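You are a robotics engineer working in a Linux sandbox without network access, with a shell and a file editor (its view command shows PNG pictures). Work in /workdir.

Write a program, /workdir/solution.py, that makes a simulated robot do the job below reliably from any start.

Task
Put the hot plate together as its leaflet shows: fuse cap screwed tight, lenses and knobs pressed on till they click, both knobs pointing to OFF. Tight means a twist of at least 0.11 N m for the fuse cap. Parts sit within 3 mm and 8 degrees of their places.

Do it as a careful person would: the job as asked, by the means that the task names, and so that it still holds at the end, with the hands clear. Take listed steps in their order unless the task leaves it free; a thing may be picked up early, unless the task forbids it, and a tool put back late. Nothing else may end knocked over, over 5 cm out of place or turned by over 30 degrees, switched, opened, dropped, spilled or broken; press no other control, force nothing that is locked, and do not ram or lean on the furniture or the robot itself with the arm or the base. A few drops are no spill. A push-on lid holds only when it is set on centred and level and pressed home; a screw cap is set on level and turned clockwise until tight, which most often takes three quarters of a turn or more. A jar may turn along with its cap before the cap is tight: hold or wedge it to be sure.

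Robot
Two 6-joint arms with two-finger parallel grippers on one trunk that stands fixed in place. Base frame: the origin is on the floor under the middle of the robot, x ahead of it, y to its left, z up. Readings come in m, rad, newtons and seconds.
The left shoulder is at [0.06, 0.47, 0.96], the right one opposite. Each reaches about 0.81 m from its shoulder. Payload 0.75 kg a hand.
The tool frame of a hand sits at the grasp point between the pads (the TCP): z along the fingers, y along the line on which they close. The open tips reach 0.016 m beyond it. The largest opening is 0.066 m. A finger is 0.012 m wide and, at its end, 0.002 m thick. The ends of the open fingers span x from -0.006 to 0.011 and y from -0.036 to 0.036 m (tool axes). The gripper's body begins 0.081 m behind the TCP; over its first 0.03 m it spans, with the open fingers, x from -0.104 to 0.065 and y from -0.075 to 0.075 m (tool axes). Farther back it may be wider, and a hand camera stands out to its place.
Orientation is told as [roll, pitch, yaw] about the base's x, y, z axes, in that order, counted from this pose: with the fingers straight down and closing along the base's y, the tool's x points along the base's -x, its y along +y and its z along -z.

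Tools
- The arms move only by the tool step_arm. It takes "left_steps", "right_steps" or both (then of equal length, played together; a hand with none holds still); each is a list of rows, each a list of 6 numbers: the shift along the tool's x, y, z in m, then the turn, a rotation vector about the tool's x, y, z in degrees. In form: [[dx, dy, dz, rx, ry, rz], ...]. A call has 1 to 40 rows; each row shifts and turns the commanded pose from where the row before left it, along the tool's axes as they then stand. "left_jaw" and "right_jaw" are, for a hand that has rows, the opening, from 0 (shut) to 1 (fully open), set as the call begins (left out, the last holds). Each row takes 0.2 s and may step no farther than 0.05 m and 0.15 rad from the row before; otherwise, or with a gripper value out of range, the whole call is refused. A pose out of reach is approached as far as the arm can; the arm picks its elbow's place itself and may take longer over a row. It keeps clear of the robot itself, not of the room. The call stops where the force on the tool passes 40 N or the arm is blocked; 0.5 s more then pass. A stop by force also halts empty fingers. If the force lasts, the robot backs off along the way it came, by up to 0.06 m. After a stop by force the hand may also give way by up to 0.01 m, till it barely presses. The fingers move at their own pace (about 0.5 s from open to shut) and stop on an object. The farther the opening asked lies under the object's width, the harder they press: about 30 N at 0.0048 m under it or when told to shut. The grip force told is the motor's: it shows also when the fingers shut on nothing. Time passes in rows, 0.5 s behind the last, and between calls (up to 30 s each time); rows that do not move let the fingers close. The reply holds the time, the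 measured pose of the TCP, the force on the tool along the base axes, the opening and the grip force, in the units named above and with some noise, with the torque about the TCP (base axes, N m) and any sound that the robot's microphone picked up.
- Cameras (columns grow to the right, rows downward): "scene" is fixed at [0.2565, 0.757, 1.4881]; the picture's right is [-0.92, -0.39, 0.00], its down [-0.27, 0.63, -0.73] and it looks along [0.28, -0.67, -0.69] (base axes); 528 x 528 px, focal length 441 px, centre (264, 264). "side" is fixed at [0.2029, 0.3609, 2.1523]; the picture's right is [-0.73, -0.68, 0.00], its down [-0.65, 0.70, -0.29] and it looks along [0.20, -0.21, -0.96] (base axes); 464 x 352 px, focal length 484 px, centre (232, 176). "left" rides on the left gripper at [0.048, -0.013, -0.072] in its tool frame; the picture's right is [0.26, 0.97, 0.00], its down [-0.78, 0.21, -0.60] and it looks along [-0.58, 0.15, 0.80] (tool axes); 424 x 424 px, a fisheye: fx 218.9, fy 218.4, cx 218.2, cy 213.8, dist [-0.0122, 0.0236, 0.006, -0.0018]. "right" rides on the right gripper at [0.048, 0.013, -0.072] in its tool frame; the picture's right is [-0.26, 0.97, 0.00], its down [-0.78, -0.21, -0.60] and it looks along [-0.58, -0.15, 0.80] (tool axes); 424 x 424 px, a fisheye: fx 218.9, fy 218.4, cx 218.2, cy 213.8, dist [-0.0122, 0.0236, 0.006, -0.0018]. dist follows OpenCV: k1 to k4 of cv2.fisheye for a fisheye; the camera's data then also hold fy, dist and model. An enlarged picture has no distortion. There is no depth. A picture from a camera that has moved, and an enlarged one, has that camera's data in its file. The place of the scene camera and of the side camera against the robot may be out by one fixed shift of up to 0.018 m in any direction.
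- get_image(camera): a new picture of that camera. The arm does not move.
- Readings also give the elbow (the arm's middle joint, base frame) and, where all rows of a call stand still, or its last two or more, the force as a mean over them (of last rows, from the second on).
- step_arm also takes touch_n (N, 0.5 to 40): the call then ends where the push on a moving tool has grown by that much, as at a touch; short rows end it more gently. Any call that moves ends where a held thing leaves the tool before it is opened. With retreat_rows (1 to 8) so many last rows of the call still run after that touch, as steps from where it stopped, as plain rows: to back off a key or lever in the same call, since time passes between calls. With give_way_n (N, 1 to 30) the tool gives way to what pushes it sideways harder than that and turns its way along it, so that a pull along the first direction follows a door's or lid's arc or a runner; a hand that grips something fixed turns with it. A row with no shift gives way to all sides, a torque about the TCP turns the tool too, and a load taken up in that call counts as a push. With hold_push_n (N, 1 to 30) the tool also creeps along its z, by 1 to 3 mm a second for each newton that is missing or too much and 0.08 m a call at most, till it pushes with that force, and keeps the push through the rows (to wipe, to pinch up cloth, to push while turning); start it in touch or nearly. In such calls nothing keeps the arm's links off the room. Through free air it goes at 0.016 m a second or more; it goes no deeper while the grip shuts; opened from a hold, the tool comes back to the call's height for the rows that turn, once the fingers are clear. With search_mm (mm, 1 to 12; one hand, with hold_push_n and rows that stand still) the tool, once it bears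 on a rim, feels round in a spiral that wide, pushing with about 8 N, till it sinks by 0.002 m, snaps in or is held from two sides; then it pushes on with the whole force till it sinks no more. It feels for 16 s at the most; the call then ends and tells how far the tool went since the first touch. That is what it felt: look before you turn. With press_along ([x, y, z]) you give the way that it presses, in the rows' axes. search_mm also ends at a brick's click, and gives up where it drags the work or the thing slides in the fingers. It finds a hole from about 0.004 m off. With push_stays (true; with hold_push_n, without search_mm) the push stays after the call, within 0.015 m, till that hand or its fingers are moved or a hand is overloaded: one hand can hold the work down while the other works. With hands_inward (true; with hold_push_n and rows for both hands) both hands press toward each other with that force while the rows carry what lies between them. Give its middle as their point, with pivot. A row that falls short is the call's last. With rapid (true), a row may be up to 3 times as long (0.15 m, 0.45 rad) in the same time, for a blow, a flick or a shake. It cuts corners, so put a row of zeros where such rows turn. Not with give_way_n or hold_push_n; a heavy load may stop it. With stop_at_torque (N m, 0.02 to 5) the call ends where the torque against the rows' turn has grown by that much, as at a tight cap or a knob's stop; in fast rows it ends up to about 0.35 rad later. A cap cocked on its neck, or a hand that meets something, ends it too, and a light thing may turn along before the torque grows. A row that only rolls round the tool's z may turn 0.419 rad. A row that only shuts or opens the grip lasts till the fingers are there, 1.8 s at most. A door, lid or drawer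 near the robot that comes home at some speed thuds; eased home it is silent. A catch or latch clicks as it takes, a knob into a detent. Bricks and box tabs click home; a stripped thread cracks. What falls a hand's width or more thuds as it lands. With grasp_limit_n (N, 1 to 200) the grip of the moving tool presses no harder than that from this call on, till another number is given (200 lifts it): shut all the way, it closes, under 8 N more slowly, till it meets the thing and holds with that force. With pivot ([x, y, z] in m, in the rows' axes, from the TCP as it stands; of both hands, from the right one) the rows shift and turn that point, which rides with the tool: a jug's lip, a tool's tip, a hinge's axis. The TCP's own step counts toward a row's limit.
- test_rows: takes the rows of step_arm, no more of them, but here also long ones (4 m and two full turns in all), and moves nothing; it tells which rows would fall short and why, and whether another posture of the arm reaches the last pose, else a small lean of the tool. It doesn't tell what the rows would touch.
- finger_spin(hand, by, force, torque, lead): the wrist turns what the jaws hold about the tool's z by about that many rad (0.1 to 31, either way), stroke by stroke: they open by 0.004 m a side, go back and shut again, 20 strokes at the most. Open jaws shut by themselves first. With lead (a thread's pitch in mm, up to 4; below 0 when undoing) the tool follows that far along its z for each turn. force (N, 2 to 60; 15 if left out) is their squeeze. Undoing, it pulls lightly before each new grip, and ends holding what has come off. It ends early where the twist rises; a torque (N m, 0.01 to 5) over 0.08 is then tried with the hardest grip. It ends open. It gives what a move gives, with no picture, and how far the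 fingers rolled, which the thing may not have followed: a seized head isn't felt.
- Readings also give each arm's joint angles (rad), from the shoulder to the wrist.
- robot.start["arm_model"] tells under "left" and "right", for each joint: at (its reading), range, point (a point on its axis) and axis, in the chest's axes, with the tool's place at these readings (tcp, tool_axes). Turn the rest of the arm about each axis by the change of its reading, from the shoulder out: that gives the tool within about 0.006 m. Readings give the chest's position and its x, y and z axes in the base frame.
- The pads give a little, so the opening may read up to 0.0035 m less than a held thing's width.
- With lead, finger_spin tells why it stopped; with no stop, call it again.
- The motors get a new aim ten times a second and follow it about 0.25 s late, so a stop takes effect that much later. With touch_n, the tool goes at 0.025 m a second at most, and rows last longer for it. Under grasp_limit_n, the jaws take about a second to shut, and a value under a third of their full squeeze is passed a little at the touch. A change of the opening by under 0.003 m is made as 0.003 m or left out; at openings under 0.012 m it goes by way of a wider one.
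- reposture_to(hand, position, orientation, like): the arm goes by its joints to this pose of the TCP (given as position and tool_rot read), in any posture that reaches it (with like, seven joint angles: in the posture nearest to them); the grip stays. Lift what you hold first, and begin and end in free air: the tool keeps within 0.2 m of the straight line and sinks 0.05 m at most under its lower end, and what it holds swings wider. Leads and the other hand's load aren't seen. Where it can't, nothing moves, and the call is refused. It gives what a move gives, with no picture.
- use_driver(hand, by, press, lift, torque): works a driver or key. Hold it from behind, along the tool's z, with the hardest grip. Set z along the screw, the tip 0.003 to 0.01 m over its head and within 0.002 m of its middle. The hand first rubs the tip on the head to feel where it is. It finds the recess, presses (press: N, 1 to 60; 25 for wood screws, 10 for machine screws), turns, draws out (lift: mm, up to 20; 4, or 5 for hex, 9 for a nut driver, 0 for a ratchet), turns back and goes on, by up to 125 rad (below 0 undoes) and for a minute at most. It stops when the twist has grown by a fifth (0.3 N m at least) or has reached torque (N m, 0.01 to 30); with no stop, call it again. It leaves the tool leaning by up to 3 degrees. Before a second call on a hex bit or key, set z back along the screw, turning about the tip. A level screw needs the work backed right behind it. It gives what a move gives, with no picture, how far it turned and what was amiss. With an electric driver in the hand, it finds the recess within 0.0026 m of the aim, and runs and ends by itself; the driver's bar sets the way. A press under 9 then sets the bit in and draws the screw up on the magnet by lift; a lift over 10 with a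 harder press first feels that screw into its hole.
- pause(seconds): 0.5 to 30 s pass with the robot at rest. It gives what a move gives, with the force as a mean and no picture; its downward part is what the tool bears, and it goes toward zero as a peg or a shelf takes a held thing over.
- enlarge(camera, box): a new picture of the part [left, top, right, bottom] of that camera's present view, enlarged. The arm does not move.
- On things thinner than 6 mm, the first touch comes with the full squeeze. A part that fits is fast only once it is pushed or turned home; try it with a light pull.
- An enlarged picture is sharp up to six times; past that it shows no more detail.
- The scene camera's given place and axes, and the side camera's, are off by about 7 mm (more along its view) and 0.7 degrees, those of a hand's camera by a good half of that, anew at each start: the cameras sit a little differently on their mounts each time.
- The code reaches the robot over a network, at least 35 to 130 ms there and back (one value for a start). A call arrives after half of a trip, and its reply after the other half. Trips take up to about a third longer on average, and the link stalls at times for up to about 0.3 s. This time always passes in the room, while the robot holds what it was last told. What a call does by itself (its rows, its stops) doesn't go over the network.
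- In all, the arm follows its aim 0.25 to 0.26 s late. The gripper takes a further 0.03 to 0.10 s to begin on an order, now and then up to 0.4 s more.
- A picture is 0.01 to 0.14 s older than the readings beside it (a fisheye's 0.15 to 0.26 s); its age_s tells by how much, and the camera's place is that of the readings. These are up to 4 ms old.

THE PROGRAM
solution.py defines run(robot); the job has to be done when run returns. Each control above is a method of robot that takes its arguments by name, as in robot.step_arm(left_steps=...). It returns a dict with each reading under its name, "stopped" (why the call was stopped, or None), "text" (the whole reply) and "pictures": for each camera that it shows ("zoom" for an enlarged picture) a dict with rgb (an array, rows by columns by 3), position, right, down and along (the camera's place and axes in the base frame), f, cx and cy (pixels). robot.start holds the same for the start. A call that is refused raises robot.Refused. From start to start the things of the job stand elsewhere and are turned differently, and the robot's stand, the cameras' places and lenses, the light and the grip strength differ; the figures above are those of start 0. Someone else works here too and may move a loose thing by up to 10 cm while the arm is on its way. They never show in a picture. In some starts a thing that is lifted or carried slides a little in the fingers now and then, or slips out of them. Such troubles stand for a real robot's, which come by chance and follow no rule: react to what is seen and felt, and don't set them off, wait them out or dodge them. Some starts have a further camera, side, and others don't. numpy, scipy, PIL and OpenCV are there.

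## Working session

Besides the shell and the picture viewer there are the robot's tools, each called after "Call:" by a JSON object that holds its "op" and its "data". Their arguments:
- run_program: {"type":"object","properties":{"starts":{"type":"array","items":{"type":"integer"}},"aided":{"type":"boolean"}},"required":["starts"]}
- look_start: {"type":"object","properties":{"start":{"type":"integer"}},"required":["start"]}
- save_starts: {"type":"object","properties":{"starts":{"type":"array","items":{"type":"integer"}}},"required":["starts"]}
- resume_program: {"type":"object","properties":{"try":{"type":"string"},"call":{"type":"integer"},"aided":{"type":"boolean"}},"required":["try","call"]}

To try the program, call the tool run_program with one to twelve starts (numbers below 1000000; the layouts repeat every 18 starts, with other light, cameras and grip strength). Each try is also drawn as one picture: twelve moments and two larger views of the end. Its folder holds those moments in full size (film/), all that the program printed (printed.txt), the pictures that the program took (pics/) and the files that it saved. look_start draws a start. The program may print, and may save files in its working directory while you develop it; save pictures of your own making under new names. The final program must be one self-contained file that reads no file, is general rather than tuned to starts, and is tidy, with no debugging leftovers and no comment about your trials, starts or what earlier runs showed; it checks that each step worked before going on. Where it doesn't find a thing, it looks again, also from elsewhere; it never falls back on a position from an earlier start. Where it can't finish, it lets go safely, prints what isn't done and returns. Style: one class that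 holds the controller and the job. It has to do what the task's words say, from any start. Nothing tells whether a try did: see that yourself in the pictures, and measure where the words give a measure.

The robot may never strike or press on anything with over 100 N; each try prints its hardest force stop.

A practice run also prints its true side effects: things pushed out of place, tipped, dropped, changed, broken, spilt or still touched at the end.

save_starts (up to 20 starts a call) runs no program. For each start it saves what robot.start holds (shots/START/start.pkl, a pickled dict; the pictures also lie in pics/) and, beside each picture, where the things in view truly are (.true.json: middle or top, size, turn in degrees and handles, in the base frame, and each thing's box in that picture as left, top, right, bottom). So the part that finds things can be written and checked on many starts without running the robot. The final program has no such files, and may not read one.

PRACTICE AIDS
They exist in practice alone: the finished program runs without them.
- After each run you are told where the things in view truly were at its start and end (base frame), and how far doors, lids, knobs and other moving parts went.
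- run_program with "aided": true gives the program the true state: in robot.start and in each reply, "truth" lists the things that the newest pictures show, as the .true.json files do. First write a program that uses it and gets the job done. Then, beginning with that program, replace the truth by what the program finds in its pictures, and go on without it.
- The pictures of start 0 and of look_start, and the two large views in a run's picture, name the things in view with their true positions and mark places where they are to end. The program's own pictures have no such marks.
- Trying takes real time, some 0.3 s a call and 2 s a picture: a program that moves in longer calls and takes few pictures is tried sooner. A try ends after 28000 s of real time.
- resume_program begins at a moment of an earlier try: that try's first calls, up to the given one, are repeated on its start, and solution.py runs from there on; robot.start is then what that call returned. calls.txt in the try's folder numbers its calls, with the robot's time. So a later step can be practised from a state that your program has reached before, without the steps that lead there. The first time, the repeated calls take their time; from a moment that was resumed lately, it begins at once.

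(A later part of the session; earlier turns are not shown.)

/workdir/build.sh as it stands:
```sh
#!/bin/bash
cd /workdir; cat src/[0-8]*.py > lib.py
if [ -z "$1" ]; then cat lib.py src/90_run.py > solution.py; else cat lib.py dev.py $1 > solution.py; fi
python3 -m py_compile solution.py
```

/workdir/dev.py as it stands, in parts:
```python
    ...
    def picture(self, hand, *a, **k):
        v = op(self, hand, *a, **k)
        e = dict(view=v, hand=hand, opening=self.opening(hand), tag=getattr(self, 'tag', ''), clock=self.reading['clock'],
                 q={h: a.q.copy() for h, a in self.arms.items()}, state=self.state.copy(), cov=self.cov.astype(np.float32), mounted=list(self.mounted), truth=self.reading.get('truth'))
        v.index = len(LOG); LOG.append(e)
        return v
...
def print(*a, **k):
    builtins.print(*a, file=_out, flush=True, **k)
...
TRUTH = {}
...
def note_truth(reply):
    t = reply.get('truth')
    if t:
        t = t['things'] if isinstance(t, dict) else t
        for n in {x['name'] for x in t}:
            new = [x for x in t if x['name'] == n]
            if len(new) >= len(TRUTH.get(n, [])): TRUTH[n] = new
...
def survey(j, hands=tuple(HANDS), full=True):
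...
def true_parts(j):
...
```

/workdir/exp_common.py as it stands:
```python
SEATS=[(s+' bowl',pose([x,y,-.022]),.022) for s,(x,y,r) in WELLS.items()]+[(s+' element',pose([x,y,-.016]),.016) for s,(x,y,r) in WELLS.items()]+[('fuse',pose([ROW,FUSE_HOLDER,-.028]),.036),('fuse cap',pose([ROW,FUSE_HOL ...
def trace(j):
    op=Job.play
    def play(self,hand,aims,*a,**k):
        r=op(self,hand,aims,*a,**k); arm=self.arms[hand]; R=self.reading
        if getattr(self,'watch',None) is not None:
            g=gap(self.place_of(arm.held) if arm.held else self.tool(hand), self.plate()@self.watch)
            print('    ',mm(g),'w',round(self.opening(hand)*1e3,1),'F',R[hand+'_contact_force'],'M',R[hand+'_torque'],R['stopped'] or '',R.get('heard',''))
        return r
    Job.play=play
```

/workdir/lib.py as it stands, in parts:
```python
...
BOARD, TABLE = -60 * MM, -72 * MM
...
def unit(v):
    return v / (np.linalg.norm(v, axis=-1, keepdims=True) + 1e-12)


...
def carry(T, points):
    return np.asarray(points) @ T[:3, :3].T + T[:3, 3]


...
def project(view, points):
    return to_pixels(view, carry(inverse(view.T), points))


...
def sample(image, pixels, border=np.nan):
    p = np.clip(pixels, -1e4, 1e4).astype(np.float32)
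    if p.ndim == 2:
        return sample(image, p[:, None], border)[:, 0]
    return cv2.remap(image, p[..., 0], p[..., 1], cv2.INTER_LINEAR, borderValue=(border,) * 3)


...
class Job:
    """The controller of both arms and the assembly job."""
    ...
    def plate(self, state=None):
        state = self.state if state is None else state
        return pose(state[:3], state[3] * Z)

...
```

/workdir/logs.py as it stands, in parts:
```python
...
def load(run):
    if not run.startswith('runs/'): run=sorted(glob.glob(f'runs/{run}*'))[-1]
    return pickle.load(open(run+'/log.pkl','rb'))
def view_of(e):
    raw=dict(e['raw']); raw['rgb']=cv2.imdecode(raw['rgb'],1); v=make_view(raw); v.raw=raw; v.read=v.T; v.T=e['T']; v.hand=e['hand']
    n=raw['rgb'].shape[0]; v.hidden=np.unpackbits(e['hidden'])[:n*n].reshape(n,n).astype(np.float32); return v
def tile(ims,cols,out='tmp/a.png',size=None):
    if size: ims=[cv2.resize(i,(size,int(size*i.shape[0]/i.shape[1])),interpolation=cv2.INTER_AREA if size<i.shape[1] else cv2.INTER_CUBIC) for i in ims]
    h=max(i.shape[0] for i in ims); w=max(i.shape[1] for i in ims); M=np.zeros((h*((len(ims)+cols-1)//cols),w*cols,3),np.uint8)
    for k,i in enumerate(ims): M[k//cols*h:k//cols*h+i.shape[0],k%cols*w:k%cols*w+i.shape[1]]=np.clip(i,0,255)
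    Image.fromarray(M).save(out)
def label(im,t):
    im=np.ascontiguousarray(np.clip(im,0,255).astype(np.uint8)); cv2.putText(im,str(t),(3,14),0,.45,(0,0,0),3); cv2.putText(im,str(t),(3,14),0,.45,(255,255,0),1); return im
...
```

View /workdir/tmp/a.png

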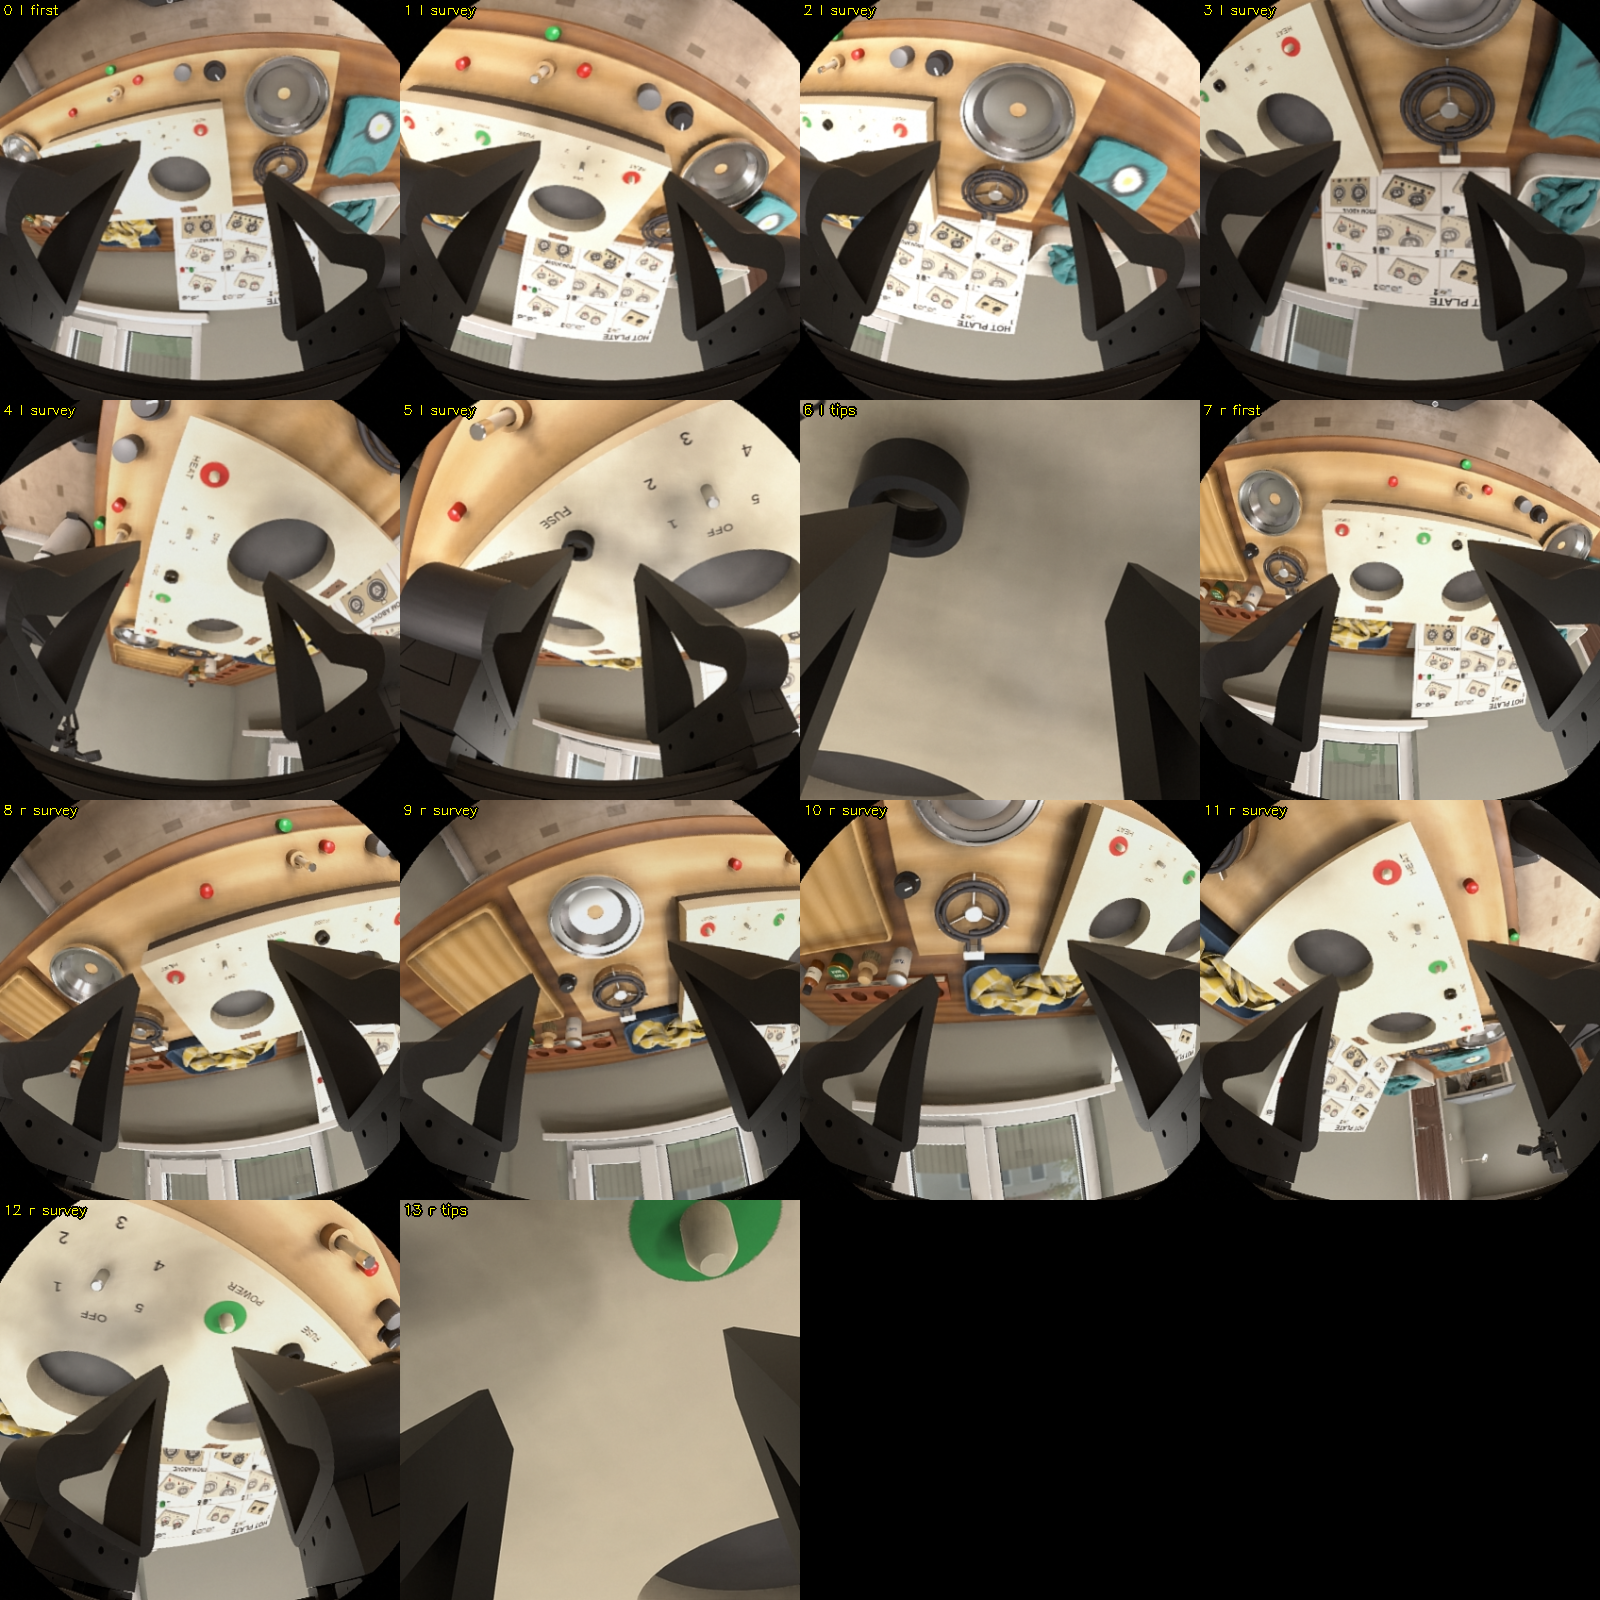

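```bash
cd /workdir && cat > e12.py <<'E'
def body(j):
    note_truth(j.robot.start); ol=Job.look
    def look(self,h,*a,**k):
        v=ol(self,h,*a,**k)
        if self.tag=='survey':
            for p in true_parts(self):
                c=carry(self.plate()@p.T,p.shape.middle)+np.random.randn(3)*[.003,.003,0]; d=c-v.T[:3,3]; u=project(v,c)
                if np.linalg.norm(d)<.36 and -unit(d)[2]>.8 and sample(v.hidden,u[None],1.)[0]==0:
                    self.tag='z '+p.name; self.picture(h,c,max(.035,p.shape.radius+.035*(p.shape.radius>.03)))
            self.tag='survey'
        return v
    Job.look=look
    survey(j); pickle.dump(TRUTH,open('truth.pkl','wb'))
E
./build.sh "exp_common.py e12.py"
```

```text
(no output)
```

Call:
{"op": "run_program", "data": {"starts": [19,21,22,28,29,30,31,32,35,23], "aided": true}}

```text
start 19: the program ran to its end; ended at 45 s after 49 calls; force stops 0; side effects: none; picture: runs/019_start19/film.png
truly, at the start (base frame, m): large chrome bowl middle [0.38, 0.32, 0.768], turned -90.0 degrees; large heating element middle [0.558, 0.32, 0.77], turned -90.0 degrees; small chrome bowl middle [0.354, -0.351, 0.768], turned 162.0 degrees; small heating element middle [0.551, -0.302, 0.77], turned 178.0 degrees; cartridge fuse middle [0.327, 0.025, 0.776], turned -90.0 degrees; control knob middle [0.284, 0.205, 0.759], turned 26.0 degrees; control knob middle [0.331, -0.227, 0.763], turned -146.0 degrees; red lamp lens middle [0.339, -0.088, 0.76], turned 131.0 degrees; red lamp lens middle [0.344, -0.004, 0.76], turned -115.0 degrees; green lamp lens middle [0.285, -0.09, 0.748], turned 101.0 degrees; fuse cap middle [0.313, 0.09, 0.764], turned 52.0 degrees; hot plate middle [0.512, 0.005, 0.788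], turned -90.0 degrees; hot plate parts board middle [0.475, 0.005, 0.755], turned -90.0 degrees; scouring salt tub middle [0.655, -0.45, 0.773], turned -90.0 degrees; folded teal t-shirt middle [0.485, 0.535, 0.771], turned -89.0 degrees; bamboo tray middle [0.45, -0.57, 0.755], turned -90.0 degrees
truly, at the end (base frame, m): large chrome bowl middle [0.38, 0.32, 0.768], turned -90.0 degrees; large heating element middle [0.558, 0.32, 0.77], turned -90.0 degrees; small chrome bowl middle [0.354, -0.351, 0.768], turned 162.0 degrees; small heating element middle [0.551, -0.302, 0.77], turned 178.0 degrees; cartridge fuse middle [0.327, 0.025, 0.776], turned -90.0 degrees; control knob middle [0.284, 0.205, 0.759], turned 26.0 degrees; control knob middle [0.331, -0.227, 0.763], turned -146.0 degrees; red lamp lens middle [0.339, -0.088, 0.76], turned 131.0 degrees; red lamp lens middle [0.344, -0.004, 0.76], turned -115.0 degrees; green lamp lens middle [0.285, -0.09, 0.748], turned 101.0 degrees; fuse cap middle [0.313, 0.09, 0.764], turned 52.0 degrees; hot plate middle [0.512, 0.005, 0.788], turned -90.0 degrees; hot plate parts board middle [0.475, 0.005, 0.755], turned -90.0 degrees; folded teal t-shirt middle [0.485, 0.535, 0.771], turned -89.0 degrees; folded teal t-shirt middle [0.495, 0.539, 0.75], turned -91.0 degrees; yellow towel middle [0.767, -0.171, 0.766], its own corners [[0.714, -0.061, 0.778], [0.736, -0.124, 0.745], [0.72, -0.251, 0.768], [0.876, -0.146, 0.778]], 22% lying open

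start 21: the program ran to its end; ended at 46 s after 46 calls; force stops 0; side effects: none; picture: runs/019_start21/film.png
truly, at the start (base frame, m): large chrome bowl middle [0.43, 0.32, 0.768], turned -90.0 degrees; large heating element middle [0.608, 0.32, 0.77], turned -90.0 degrees; small chrome bowl middle [0.414, -0.337, 0.768], turned -9.0 degrees; small heating element middle [0.629, -0.333, 0.77], turned -10.0 degrees; cartridge fuse middle [0.377, 0.025, 0.776], turned -90.0 degrees; control knob middle [0.352, 0.207, 0.763], turned 69.0 degrees; control knob middle [0.352, -0.191, 0.763], turned -105.0 degrees; red lamp lens middle [0.352, 0.057, 0.76], turned -109.0 degrees; red lamp lens middle [0.328, 0.0, 0.748], turned -12.0 degrees; green lamp lens middle [0.457, -0.229, 0.76], turned 88.0 degrees; fuse cap middle [0.376, -0.087, 0.764], turned 69.0 degrees; hot plate middle [0.562, 0.005, 0.788], turned -90.0 degrees; hot plate parts board middle [0.525, 0.005, 0.755], turned -90.0 degrees
truly, at the end (base frame, m): large chrome bowl middle [0.43, 0.32, 0.768], turned -90.0 degrees; large heating element middle [0.608, 0.32, 0.77], turned -90.0 degrees; small chrome bowl middle [0.414, -0.337, 0.768], turned -9.0 degrees; small heating element middle [0.629, -0.333, 0.77], turned -10.0 degrees; cartridge fuse middle [0.377, 0.025, 0.776], turned -90.0 degrees; control knob middle [0.352, 0.207, 0.763], turned 69.0 degrees; control knob middle [0.352, -0.191, 0.763], turned -105.0 degrees; red lamp lens middle [0.352, 0.057, 0.76], turned -109.0 degrees; red lamp lens middle [0.328, 0.0, 0.748], turned -12.0 degrees; green lamp lens middle [0.457, -0.229, 0.76], turned 88.0 degrees; fuse cap middle [0.376, -0.087, 0.764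], turned 69.0 degrees; hot plate middle [0.562, 0.005, 0.788], turned -90.0 degrees; hot plate parts board middle [0.525, 0.005, 0.755], turned -90.0 degrees; folded teal t-shirt middle [0.535, 0.535, 0.771], turned -89.0 degrees; folded teal t-shirt middle [0.545, 0.539, 0.75], turned -91.0 degrees; yellow towel middle [0.817, -0.171, 0.766], its own corners [[0.764, -0.061, 0.778], [0.786, -0.124, 0.745], [0.77, -0.251, 0.768], [0.926, -0.146, 0.778]], 22% lying open

start 22: the program ran to its end; ended at 47 s after 47 calls; force stops 0; side effects: none; picture: runs/019_start22/film.png
truly, at the start (base frame, m): large chrome bowl middle [0.38, 0.37, 0.768], turned -90.0 degrees; large heating element middle [0.606, 0.371, 0.766], turned -179.0 degrees; small chrome bowl middle [0.337, -0.277, 0.768], turned -7.0 degrees; small heating element middle [0.558, -0.26, 0.77], turned -90.0 degrees; cartridge fuse middle [0.327, 0.075, 0.776], turned -90.0 degrees; control knob middle [0.329, 0.25, 0.763], turned -65.0 degrees; control knob middle [0.338, -0.068, 0.763], turned 21.0 degrees; red lamp lens middle [0.298, 0.141, 0.76], turned -87.0 degrees; red lamp lens middle [0.317, 0.175, 0.76], turned -48.0 degrees; green lamp lens middle [0.446, -0.358, 0.76], turned -106.0 degrees; fuse cap middle [0.326, 0.015, 0.764], turned 39.0 degrees; hot plate middle [0.512, 0.055, 0.788], turned -90.0 degrees; hot plate parts board middle [0.475, 0.055, 0.755], turned -90.0 degrees; folded teal t-shirt middle [0.485, 0.585, 0.771], turned -89.0 degrees; folded teal t-shirt middle [0.495, 0.589, 0.75], turned -91.0 degrees
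truly, at the end (base frame, m): large chrome bowl middle [0.38, 0.37, 0.768], turned -90.0 degrees; large heating element middle [0.606, 0.371, 0.766], turned -179.0 degrees; small chrome bowl middle [0.337, -0.277, 0.768], turned -7.0 degrees; small heating element middle [0.558, -0.26, 0.77], turned -90.0 degrees; cartridge fuse middle [0.327, 0.075, 0.776], turned -90.0 degrees; control knob middle [0.329, 0.25, 0.763], turned -65.0 degrees; control knob middle [0.338, -0.068, 0.763], turned 21.0 degrees; red lamp lens middle [0.298, 0.141, 0.76], turned -87.0 degrees; red lamp lens middle [0.317, 0.175, 0.76], turned -48.0 degrees; green lamp lens middle [0.446, -0.358, 0.76], turned -106.0 degrees; fuse cap middle [0.326, 0.015, 0.764], turned 39.0 degrees; hot plate middle [0.512, 0.055, 0.788], turned -90.0 degrees; hot plate parts board middle [0.475, 0.055, 0.755], turned -90.0 degrees; folded teal t-shirt middle [0.485, 0.585, 0.771], turned -89.0 degrees; folded teal t-shirt middle [0.495, 0.589, 0.75], turned -91.0 degrees; yellow towel middle [0.767, -0.121, 0.766], its own corners [[0.714, -0.011, 0.778], [0.736, -0.074, 0.745], [0.72, -0.201, 0.768], [0.876, -0.096, 0.778]], 22% lying open

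start 28: the program ran to its end; ended at 46 s after 48 calls; force stops 0; side effects: none; picture: runs/019_start28/film.png
truly, at the start (base frame, m): large chrome bowl middle [0.38, 0.32, 0.768], turned -90.0 degrees; large heating element middle [0.558, 0.32, 0.77], turned -90.0 degrees; small chrome bowl middle [0.38, -0.31, 0.768], turned -90.0 degrees; small heating element middle [0.558, -0.31, 0.77], turned -90.0 degrees; cartridge fuse middle [0.327, 0.025, 0.776], turned -90.0 degrees; control knob middle [0.284, 0.2, 0.758], turned -90.0 degrees; control knob middle [0.309, -0.206, 0.763], turned 102.0 degrees; red lamp lens middle [0.299, 0.08, 0.76], turned -104.0 degrees; red lamp lens middle [0.338, 0.212, 0.76], turned -107.0 degrees; green lamp lens middle [0.314, -0.106, 0.76], turned -85.0 degrees; fuse cap middle [0.315, -0.054, 0.764], turned 167.0 degrees; hot plate middle [0.512, 0.005, 0.788], turned -90.0 degrees; hot plate parts board middle [0.475, 0.005, 0.755], turned -90.0 degrees
truly, at the end (base frame, m): large chrome bowl middle [0.38, 0.32, 0.768], turned -90.0 degrees; large heating element middle [0.558, 0.32, 0.77], turned -90.0 degrees; small chrome bowl middle [0.38, -0.31, 0.768], turned -90.0 degrees; small heating element middle [0.558, -0.31, 0.77], turned -90.0 degrees; cartridge fuse middle [0.327, 0.025, 0.776], turned -90.0 degrees; control knob middle [0.284, 0.2, 0.758], turned -90.0 degrees; control knob middle [0.309, -0.206, 0.763], turned 102.0 degrees; red lamp lens middle [0.299, 0.08, 0.76], turned -104.0 degrees; red lamp lens middle [0.338, 0.212, 0.76], turned -107.0 degrees; green lamp lens middle [0.314, -0.106, 0.76], turned -85.0 degrees; fuse cap middle [0.315, -0.054, 0.764],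 turned 167.0 degrees; hot plate middle [0.512, 0.005, 0.788], turned -90.0 degrees; hot plate parts board middle [0.475, 0.005, 0.755], turned -90.0 degrees; folded teal t-shirt middle [0.485, 0.535, 0.771], turned -89.0 degrees; folded teal t-shirt middle [0.495, 0.539, 0.75], turned -91.0 degrees; yellow towel middle [0.767, -0.171, 0.766], its own corners [[0.714, -0.061, 0.778], [0.736, -0.124, 0.745], [0.72, -0.251, 0.768], [0.876, -0.146, 0.778]], 22% lying open

start 29: the program ran to its end; ended at 48 s after 47 calls; force stops 0; side effects: none; picture: runs/019_start29/film.png
truly, at the start (base frame, m): large chrome bowl middle [0.38, 0.32, 0.768], turned -90.0 degrees; large heating element middle [0.558, 0.32, 0.77], turned -90.0 degrees; small chrome bowl middle [0.358, -0.327, 0.768], turned -126.0 degrees; small heating element middle [0.595, -0.324, 0.769], turned -174.0 degrees; cartridge fuse middle [0.327, 0.025, 0.776], turned -90.0 degrees; control knob middle [0.307, 0.136, 0.763], turned 93.0 degrees; control knob middle [0.286, -0.194, 0.759], turned -109.0 degrees; red lamp lens middle [0.298, 0.022, 0.76], turned 146.0 degrees; red lamp lens middle [0.352, -0.006, 0.76], turned 132.0 degrees; green lamp lens middle [0.34, -0.049, 0.76], turned 123.0 degrees; fuse cap middle [0.298, -0.061, 0.764], turned 112.0 degrees; hot plate middle [0.512, 0.005, 0.788], turned -90.0 degrees; hot plate parts board middle [0.475, 0.005, 0.755], turned -90.0 degrees
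truly, at the end (base frame, m): large chrome bowl middle [0.38, 0.32, 0.768], turned -90.0 degrees; large heating element middle [0.558, 0.32, 0.77], turned -90.0 degrees; small chrome bowl middle [0.358, -0.327, 0.768], turned -126.0 degrees; small heating element middle [0.595, -0.324, 0.769], turned -174.0 degrees; cartridge fuse middle [0.327, 0.025, 0.776], turned -90.0 degrees; control knob middle [0.307, 0.136, 0.763], turned 93.0 degrees; control knob middle [0.286, -0.194, 0.759], turned -109.0 degrees; red lamp lens middle [0.298, 0.022, 0.76], turned 146.0 degrees; red lamp lens middle [0.352, -0.006, 0.76], turned 132.0 degrees; green lamp lens middle [0.34, -0.049, 0.76], turned 123.0 degrees; fuse cap middle [0.298, -0.061, 0.764], turned 112.0 degrees; hot plate middle [0.512, 0.005, 0.788], turned -90.0 degrees; hot plate parts board middle [0.475, 0.005, 0.755], turned -90.0 degrees; folded teal t-shirt middle [0.485, 0.535, 0.771], turned -89.0 degrees; folded teal t-shirt middle [0.495, 0.539, 0.75], turned -91.0 degrees; yellow towel middle [0.767, -0.171, 0.766], its own corners [[0.714, -0.061, 0.778], [0.736, -0.124, 0.745], [0.72, -0.251, 0.768], [0.876, -0.146, 0.778]], 22% lying open

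start 30: the program ran to its end; ended at 48 s after 48 calls; force stops 0; side effects: none; picture: runs/019_start30/film.png
truly, at the start (base frame, m): large chrome bowl middle [0.43, 0.27, 0.768], turned -90.0 degrees; large heating element middle [0.608, 0.27, 0.77], turned -90.0 degrees; small chrome bowl middle [0.451, -0.413, 0.768], turned 91.0 degrees; small heating element middle [0.608, -0.36, 0.77], turned -90.0 degrees; cartridge fuse middle [0.377, -0.025, 0.776], turned -90.0 degrees; control knob middle [0.379, 0.15, 0.763], turned -65.0 degrees; control knob middle [0.355, -0.276, 0.763], turned -115.0 degrees; red lamp lens middle [0.336, -0.13, 0.748], turned 35.0 degrees; red lamp lens middle [0.386, 0.093, 0.76], turned -98.0 degrees; green lamp lens middle [0.351, 0.009, 0.76], turned -125.0 degrees; fuse cap middle [0.53, -0.275, 0.764], turned -90.0 degrees; hot plate middle [0.562, -0.045, 0.788], turned -90.0 degrees; hot plate parts board middle [0.525, -0.045, 0.755], turned -90.0 degrees
truly, at the end (base frame, m): large chrome bowl middle [0.43, 0.27, 0.768], turned -90.0 degrees; large heating element middle [0.608, 0.27, 0.77], turned -90.0 degrees; small chrome bowl middle [0.451, -0.413, 0.768], turned 91.0 degrees; small heating element middle [0.608, -0.36, 0.77], turned -90.0 degrees; cartridge fuse middle [0.377, -0.025, 0.776], turned -90.0 degrees; control knob middle [0.379, 0.15, 0.763], turned -65.0 degrees; control knob middle [0.355, -0.276, 0.763], turned -115.0 degrees; red lamp lens middle [0.336, -0.13, 0.748], turned 35.0 degrees; red lamp lens middle [0.386, 0.093, 0.76], turned -98.0 degrees; green lamp lens middle [0.351, 0.009, 0.76], turned -125.0 degrees; fuse cap middle [0.53, -0.275, 0.764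], turned -90.0 degrees; hot plate middle [0.562, -0.045, 0.788], turned -90.0 degrees; hot plate parts board middle [0.525, -0.045, 0.755], turned -90.0 degrees; folded teal t-shirt middle [0.535, 0.486, 0.771], turned -89.0 degrees; folded teal t-shirt middle [0.545, 0.49, 0.75], turned -91.0 degrees; yellow towel middle [0.817, -0.221, 0.766], its own corners [[0.764, -0.11, 0.778], [0.786, -0.174, 0.745], [0.77, -0.301, 0.768], [0.926, -0.195, 0.778]], 22% lying open

start 31: the program ran to its end; ended at 45 s after 48 calls; force stops 0; side effects: none; picture: runs/019_start31/film.png
truly, at the start (base frame, m): large chrome bowl middle [0.38, 0.32, 0.768], turned -90.0 degrees; large heating element middle [0.558, 0.32, 0.77], turned -90.0 degrees; small chrome bowl middle [0.38, -0.31, 0.768], turned -90.0 degrees; small heating element middle [0.558, -0.31, 0.77], turned -90.0 degrees; cartridge fuse middle [0.327, 0.025, 0.776], turned -90.0 degrees; control knob middle [0.329, 0.2, 0.763], turned -65.0 degrees; control knob middle [0.302, -0.049, 0.763], turned 141.0 degrees; red lamp lens middle [0.341, 0.124, 0.76], turned -92.0 degrees; red lamp lens middle [0.349, -0.129, 0.76], turned -40.0 degrees; green lamp lens middle [0.391, -0.222, 0.76], turned 101.0 degrees; fuse cap middle [0.549, -0.226, 0.764], turned 73.0 degrees; hot plate middle [0.512, 0.005, 0.788], turned -90.0 degrees; hot plate parts board middle [0.475, 0.005, 0.755], turned -90.0 degrees
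truly, at the end (base frame, m): large chrome bowl middle [0.38, 0.32, 0.768], turned -90.0 degrees; large heating element middle [0.558, 0.32, 0.77], turned -90.0 degrees; small chrome bowl middle [0.38, -0.31, 0.768], turned -90.0 degrees; small heating element middle [0.558, -0.31, 0.77], turned -90.0 degrees; cartridge fuse middle [0.327, 0.025, 0.776], turned -90.0 degrees; control knob middle [0.329, 0.2, 0.763], turned -65.0 degrees; control knob middle [0.302, -0.049, 0.763], turned 141.0 degrees; red lamp lens middle [0.341, 0.124, 0.76], turned -92.0 degrees; red lamp lens middle [0.349, -0.129, 0.76], turned -40.0 degrees; green lamp lens middle [0.391, -0.222, 0.76], turned 101.0 degrees; fuse cap middle [0.549, -0.226, 0.764], turned 73.0 degrees; hot plate middle [0.512, 0.005, 0.788], turned -90.0 degrees; hot plate parts board middle [0.475, 0.005, 0.755], turned -90.0 degrees; folded teal t-shirt middle [0.485, 0.535, 0.771], turned -89.0 degrees; folded teal t-shirt middle [0.495, 0.539, 0.75], turned -91.0 degrees; yellow towel middle [0.767, -0.171, 0.766], its own corners [[0.714, -0.061, 0.778], [0.736, -0.124, 0.745], [0.72, -0.251, 0.768], [0.876, -0.146, 0.778]], 22% lying open

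start 32: the program ran to its end; ended at 49 s after 48 calls; force stops 0; side effects: none; picture: runs/019_start32/film.png
truly, at the start (base frame, m): large chrome bowl middle [0.43, 0.32, 0.768], turned -90.0 degrees; large heating element middle [0.608, 0.32, 0.77], turned -90.0 degrees; small chrome bowl middle [0.425, -0.33, 0.768], turned -179.0 degrees; small heating element middle [0.62, -0.295, 0.77], turned -177.0 degrees; cartridge fuse middle [0.377, 0.025, 0.776], turned -90.0 degrees; control knob middle [0.391, 0.2, 0.763], turned -11.0 degrees; control knob middle [0.363, -0.214, 0.763], turned 4.0 degrees; red lamp lens middle [0.389, -0.006, 0.76], turned -151.0 degrees; red lamp lens middle [0.324, -0.117, 0.748], turned -28.0 degrees; green lamp lens middle [0.328, -0.325, 0.748], turned 162.0 degrees; fuse cap middle [0.396, -0.151, 0.764], turned -105.0 degrees; hot plate middle [0.562, 0.005, 0.788], turned -90.0 degrees; hot plate parts board middle [0.525, 0.005, 0.755], turned -90.0 degrees
truly, at the end (base frame, m): large chrome bowl middle [0.43, 0.32, 0.768], turned -90.0 degrees; large heating element middle [0.608, 0.32, 0.77], turned -90.0 degrees; small chrome bowl middle [0.425, -0.33, 0.768], turned -179.0 degrees; small heating element middle [0.62, -0.295, 0.77], turned -177.0 degrees; cartridge fuse middle [0.377, 0.025, 0.776], turned -90.0 degrees; control knob middle [0.391, 0.2, 0.763], turned -11.0 degrees; control knob middle [0.363, -0.214, 0.763], turned 4.0 degrees; red lamp lens middle [0.389, -0.006, 0.76], turned -151.0 degrees; red lamp lens middle [0.324, -0.117, 0.748], turned -28.0 degrees; green lamp lens middle [0.328, -0.325, 0.748], turned 162.0 degrees; fuse cap middle [0.396, -0.151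, 0.764], turned -105.0 degrees; hot plate middle [0.562, 0.005, 0.788], turned -90.0 degrees; hot plate parts board middle [0.525, 0.005, 0.755], turned -90.0 degrees; folded teal t-shirt middle [0.535, 0.535, 0.771], turned -89.0 degrees; folded teal t-shirt middle [0.545, 0.539, 0.75], turned -91.0 degrees; yellow towel middle [0.817, -0.171, 0.766], its own corners [[0.764, -0.061, 0.778], [0.786, -0.124, 0.745], [0.77, -0.251, 0.768], [0.926, -0.146, 0.778]], 22% lying open

start 35: the program ran to its end; ended at 45 s after 45 calls; force stops 0; side effects: none; picture: runs/019_start35/film.png
truly, at the start (base frame, m): large chrome bowl middle [0.38, 0.27, 0.768], turned -90.0 degrees; large heating element middle [0.558, 0.27, 0.77], turned -90.0 degrees; small chrome bowl middle [0.38, -0.36, 0.768], turned -90.0 degrees; small heating element middle [0.55, -0.375, 0.77], turned 117.0 degrees; cartridge fuse middle [0.327, -0.025, 0.776], turned -90.0 degrees; control knob middle [0.329, 0.15, 0.763], turned -65.0 degrees; control knob middle [0.311, -0.245, 0.763], turned 127.0 degrees; red lamp lens middle [0.286, -0.014, 0.748], turned 0.0 degrees; red lamp lens middle [0.3, 0.019, 0.76], turned 167.0 degrees; green lamp lens middle [0.297, -0.05, 0.76], turned 57.0 degrees; fuse cap middle [0.302, -0.189, 0.764], turned 76.0 degrees; hot plate middle [0.512, -0.045, 0.788], turned -90.0 degrees; hot plate parts board middle [0.475, -0.045, 0.755], turned -90.0 degrees
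truly, at the end (base frame, m): large chrome bowl middle [0.38, 0.27, 0.768], turned -90.0 degrees; large heating element middle [0.558, 0.27, 0.77], turned -90.0 degrees; small chrome bowl middle [0.38, -0.36, 0.768], turned -90.0 degrees; small heating element middle [0.55, -0.375, 0.77], turned 117.0 degrees; cartridge fuse middle [0.327, -0.025, 0.776], turned -90.0 degrees; control knob middle [0.329, 0.15, 0.763], turned -65.0 degrees; control knob middle [0.311, -0.245, 0.763], turned 127.0 degrees; red lamp lens middle [0.286, -0.014, 0.748], turned 0.0 degrees; red lamp lens middle [0.3, 0.019, 0.76], turned 167.0 degrees; green lamp lens middle [0.297, -0.05, 0.76], turned 57.0 degrees; fuse cap middle [0.302, -0.189, 0.764], turned 76.0 degrees; hot plate middle [0.512, -0.045, 0.788], turned -90.0 degrees; hot plate parts board middle [0.475, -0.045, 0.755], turned -90.0 degrees; folded teal t-shirt middle [0.485, 0.485, 0.771], turned -89.0 degrees; yellow towel middle [0.767, -0.221, 0.766], its own corners [[0.714, -0.111, 0.778], [0.736, -0.174, 0.745], [0.72, -0.301, 0.768], [0.876, -0.196, 0.778]], 22% lying open; blue enamel dish middle [0.765, -0.24, 0.757], turned -90.0 degrees

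start 23: the program ran to its end; ended at 45 s after 44 calls; force stops 0; side effects: none; picture: runs/019_start23/film.png
truly, at the start (base frame, m): large chrome bowl middle [0.38, 0.32, 0.768], turned -90.0 degrees; large heating element middle [0.558, 0.32, 0.77], turned -90.0 degrees; small chrome bowl middle [0.361, -0.317, 0.768], turned -167.0 degrees; small heating element middle [0.558, -0.31, 0.77], turned -90.0 degrees; cartridge fuse middle [0.327, 0.025, 0.776], turned -90.0 degrees; control knob middle [0.31, 0.207, 0.763], turned -173.0 degrees; control knob middle [0.304, -0.118, 0.763], turned -39.0 degrees; red lamp lens middle [0.296, -0.002, 0.76], turned 154.0 degrees; red lamp lens middle [0.347, 0.09, 0.76], turned 64.0 degrees; green lamp lens middle [0.488, -0.387, 0.76], turned -88.0 degrees; fuse cap middle [0.327, -0.045, 0.764], turned -90.0 degrees; hot plate middle [0.512, 0.005, 0.788], turned -90.0 degrees; hot plate parts board middle [0.475, 0.005, 0.755], turned -90.0 degrees; yellow towel middle [0.767, -0.171, 0.766], its own corners [[0.714, -0.06, 0.778], [0.736, -0.124, 0.745], [0.72, -0.251, 0.768], [0.876, -0.146, 0.778]], 22% lying open
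truly, at the end (base frame, m): large chrome bowl middle [0.38, 0.32, 0.768], turned -90.0 degrees; large heating element middle [0.558, 0.32, 0.77], turned -90.0 degrees; small chrome bowl middle [0.361, -0.317, 0.768], turned -167.0 degrees; small heating element middle [0.558, -0.31, 0.77], turned -90.0 degrees; cartridge fuse middle [0.327, 0.025, 0.776], turned -90.0 degrees; control knob middle [0.31, 0.207, 0.763], turned -173.0 degrees; control knob middle [0.304, -0.118, 0.763], turned -39.0 degrees; red lamp lens middle [0.296, -0.002, 0.76], turned 154.0 degrees; red lamp lens middle [0.347, 0.09, 0.76], turned 64.0 degrees; fuse cap middle [0.327, -0.045, 0.764], turned -90.0 degrees; hot plate middle [0.512, 0.005, 0.788], turned -90.0 degrees; hot plate parts board middle [0.475, 0.005, 0.755], turned -90.0 degrees; folded teal t-shirt middle [0.485, 0.536, 0.771], turned -89.0 degrees; folded teal t-shirt middle [0.495, 0.54, 0.75], turned -91.0 degrees; yellow towel middle [0.767, -0.171, 0.766], its own corners [[0.714, -0.06, 0.778], [0.736, -0.124, 0.745], [0.72, -0.251, 0.768], [0.876, -0.146, 0.778]], 22% lying open; blue enamel dish middle [0.765, -0.19, 0.757], turned -90.0 degrees
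```

```bash
cd /workdir && cat runs/019_start*/out.txt | grep -v "^plate" | cut -c1-40 | sort | uniq -c | sort -rn | head -5; grep -h False runs/019_start*/out.txt; cat > t7.py <<'E'
from logs import *
ims=[]
for r in sorted(glob.glob('runs/019_*'))[::2]:
    d=load(r); L=[e for e in d['log'] if 'after' in e and e['tag']=='survey']
    x,y=np.meshgrid(np.arange(.2,-.3,-.002),np.arange(.5,-.5,-.002),indexing='ij'); best=np.zeros(x.shape); M=np.zeros((*x.shape,3))
    for e in L:
        v=view_of(e); P=carry(e['plate'],np.stack([x,y,0*x+BOARD+.01],-1)); u=project(v,P); D=P-v.T[:3,3]
        w=(-unit(D)[...,2])**2*(sample(v.hidden,u,1.)==0)*(np.linalg.norm(D,axis=-1)>.19); im=np.nan_to_num(sample(v.rgb,u)); M[w>best]=im[w>best]; best=np.maximum(best,w)
    ims.append(label(M,r[-2:]))
tile(ims,2,size=750)
E
python3 t7.py
```

```text
      1 right fingers True [-3.013 -2.134  3.702
      1 right fingers True [-2.379  0.292 -1.861
      1 right fingers True [-2.074  3.631  1.125
      1 right fingers True [ 3.953 -1.816  1.163
      1 right fingers True [ 3.707  1.216  2.346
left fingers False [ 0.134  3.842 -0.865 11.163 -2.08  -2.095] [ 0.134  3.842 -0.865 11.163 -2.08  -2.095]
right fingers False [ 1.006 -1.329  0.25  -4.015  1.799 -0.877] [ 1.006 -1.329  0.25  -4.015  1.799 -0.877]
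```

View /workdir/tmp/a.png

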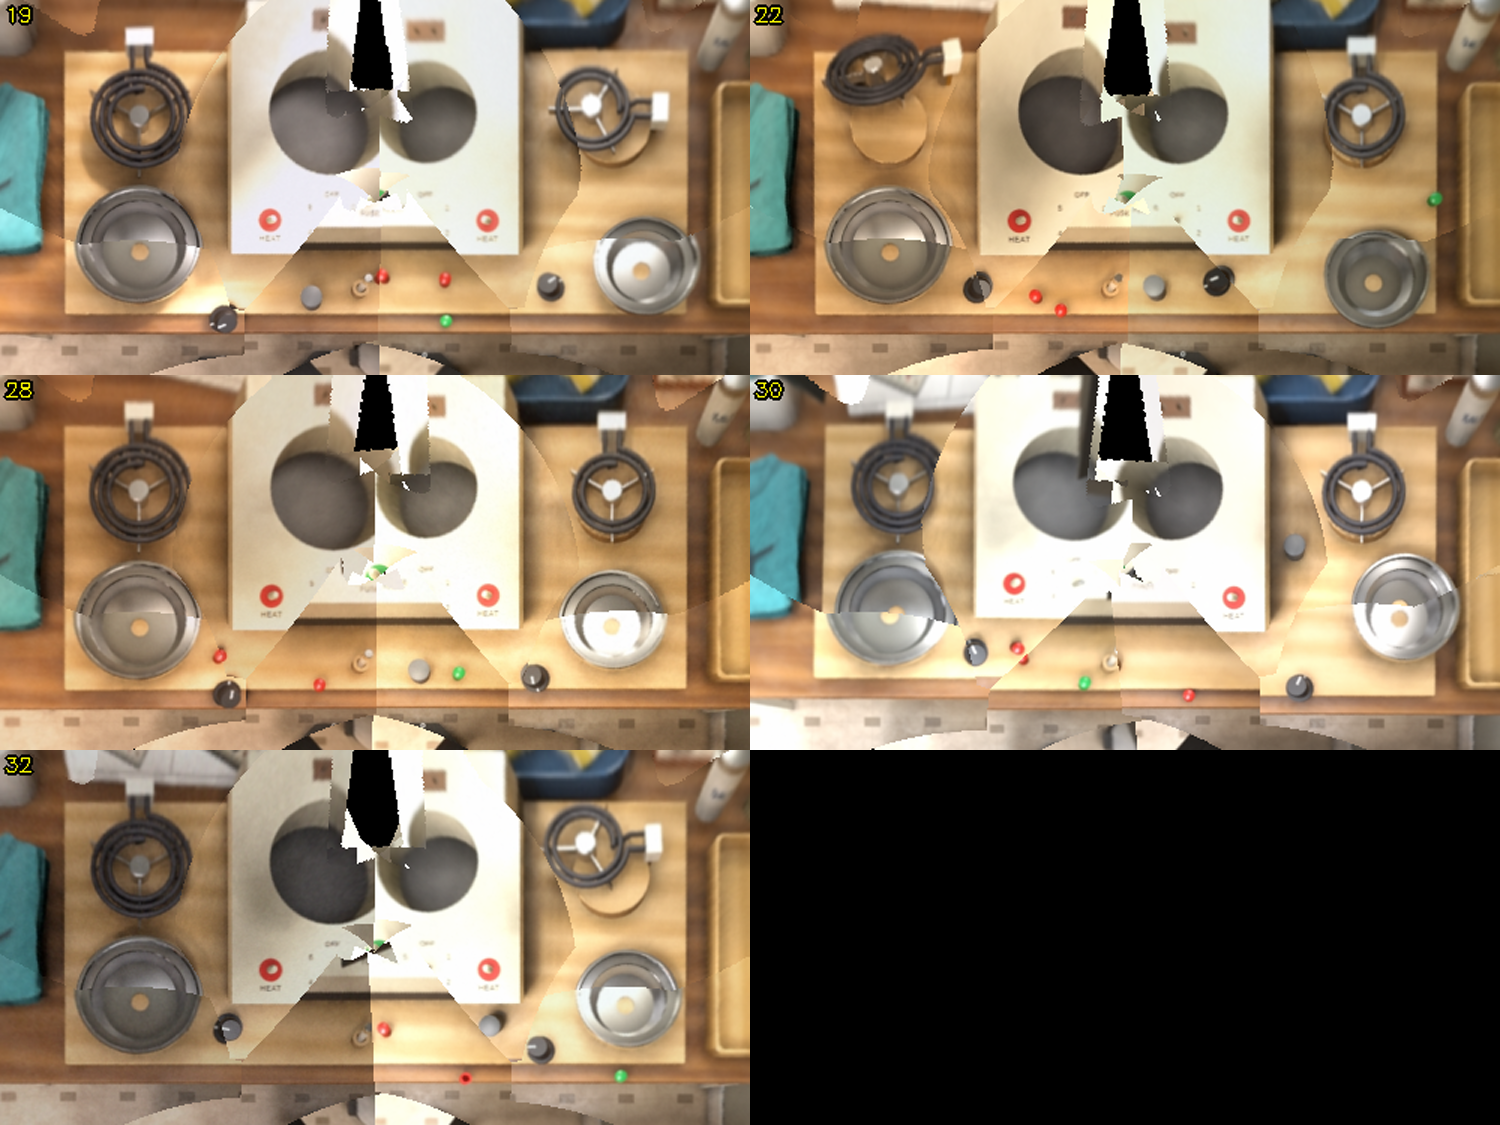

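```bash
cd /workdir && cat > t8.py <<'E'
from logs import *
ims=[]
for r,keys in (('19',['knob','fuse']),('32',['lens','cap']),('35',['lens']),('22',['element']),('29',['element','knob'])):
    d=load('019_start'+r)
    for k,e in enumerate(d['log']):
        if e['tag'].startswith('z') and any(x in e['tag'] for x in keys): ims.append(label(cv2.resize(view_of(e).raw['rgb'],(200,200),interpolation=cv2.INTER_AREA),f"{r}/{k} {e['tag'][2:]}"))
for r in sorted(glob.glob('runs/019*')):
    for l in open(r+'/out.txt'):
        if 'False' in l:
            for e in load(r)['log']:
                if e['tag']=='tips' and e['hand']==l.split()[0]: ims.append(label(cv2.resize(view_of(e).raw['rgb'],(200,200),interpolation=cv2.INTER_AREA),r[-2:]+' tips'))
print(len(ims)); tile(ims,8)
E
python3 t8.py
```

```text
32
```

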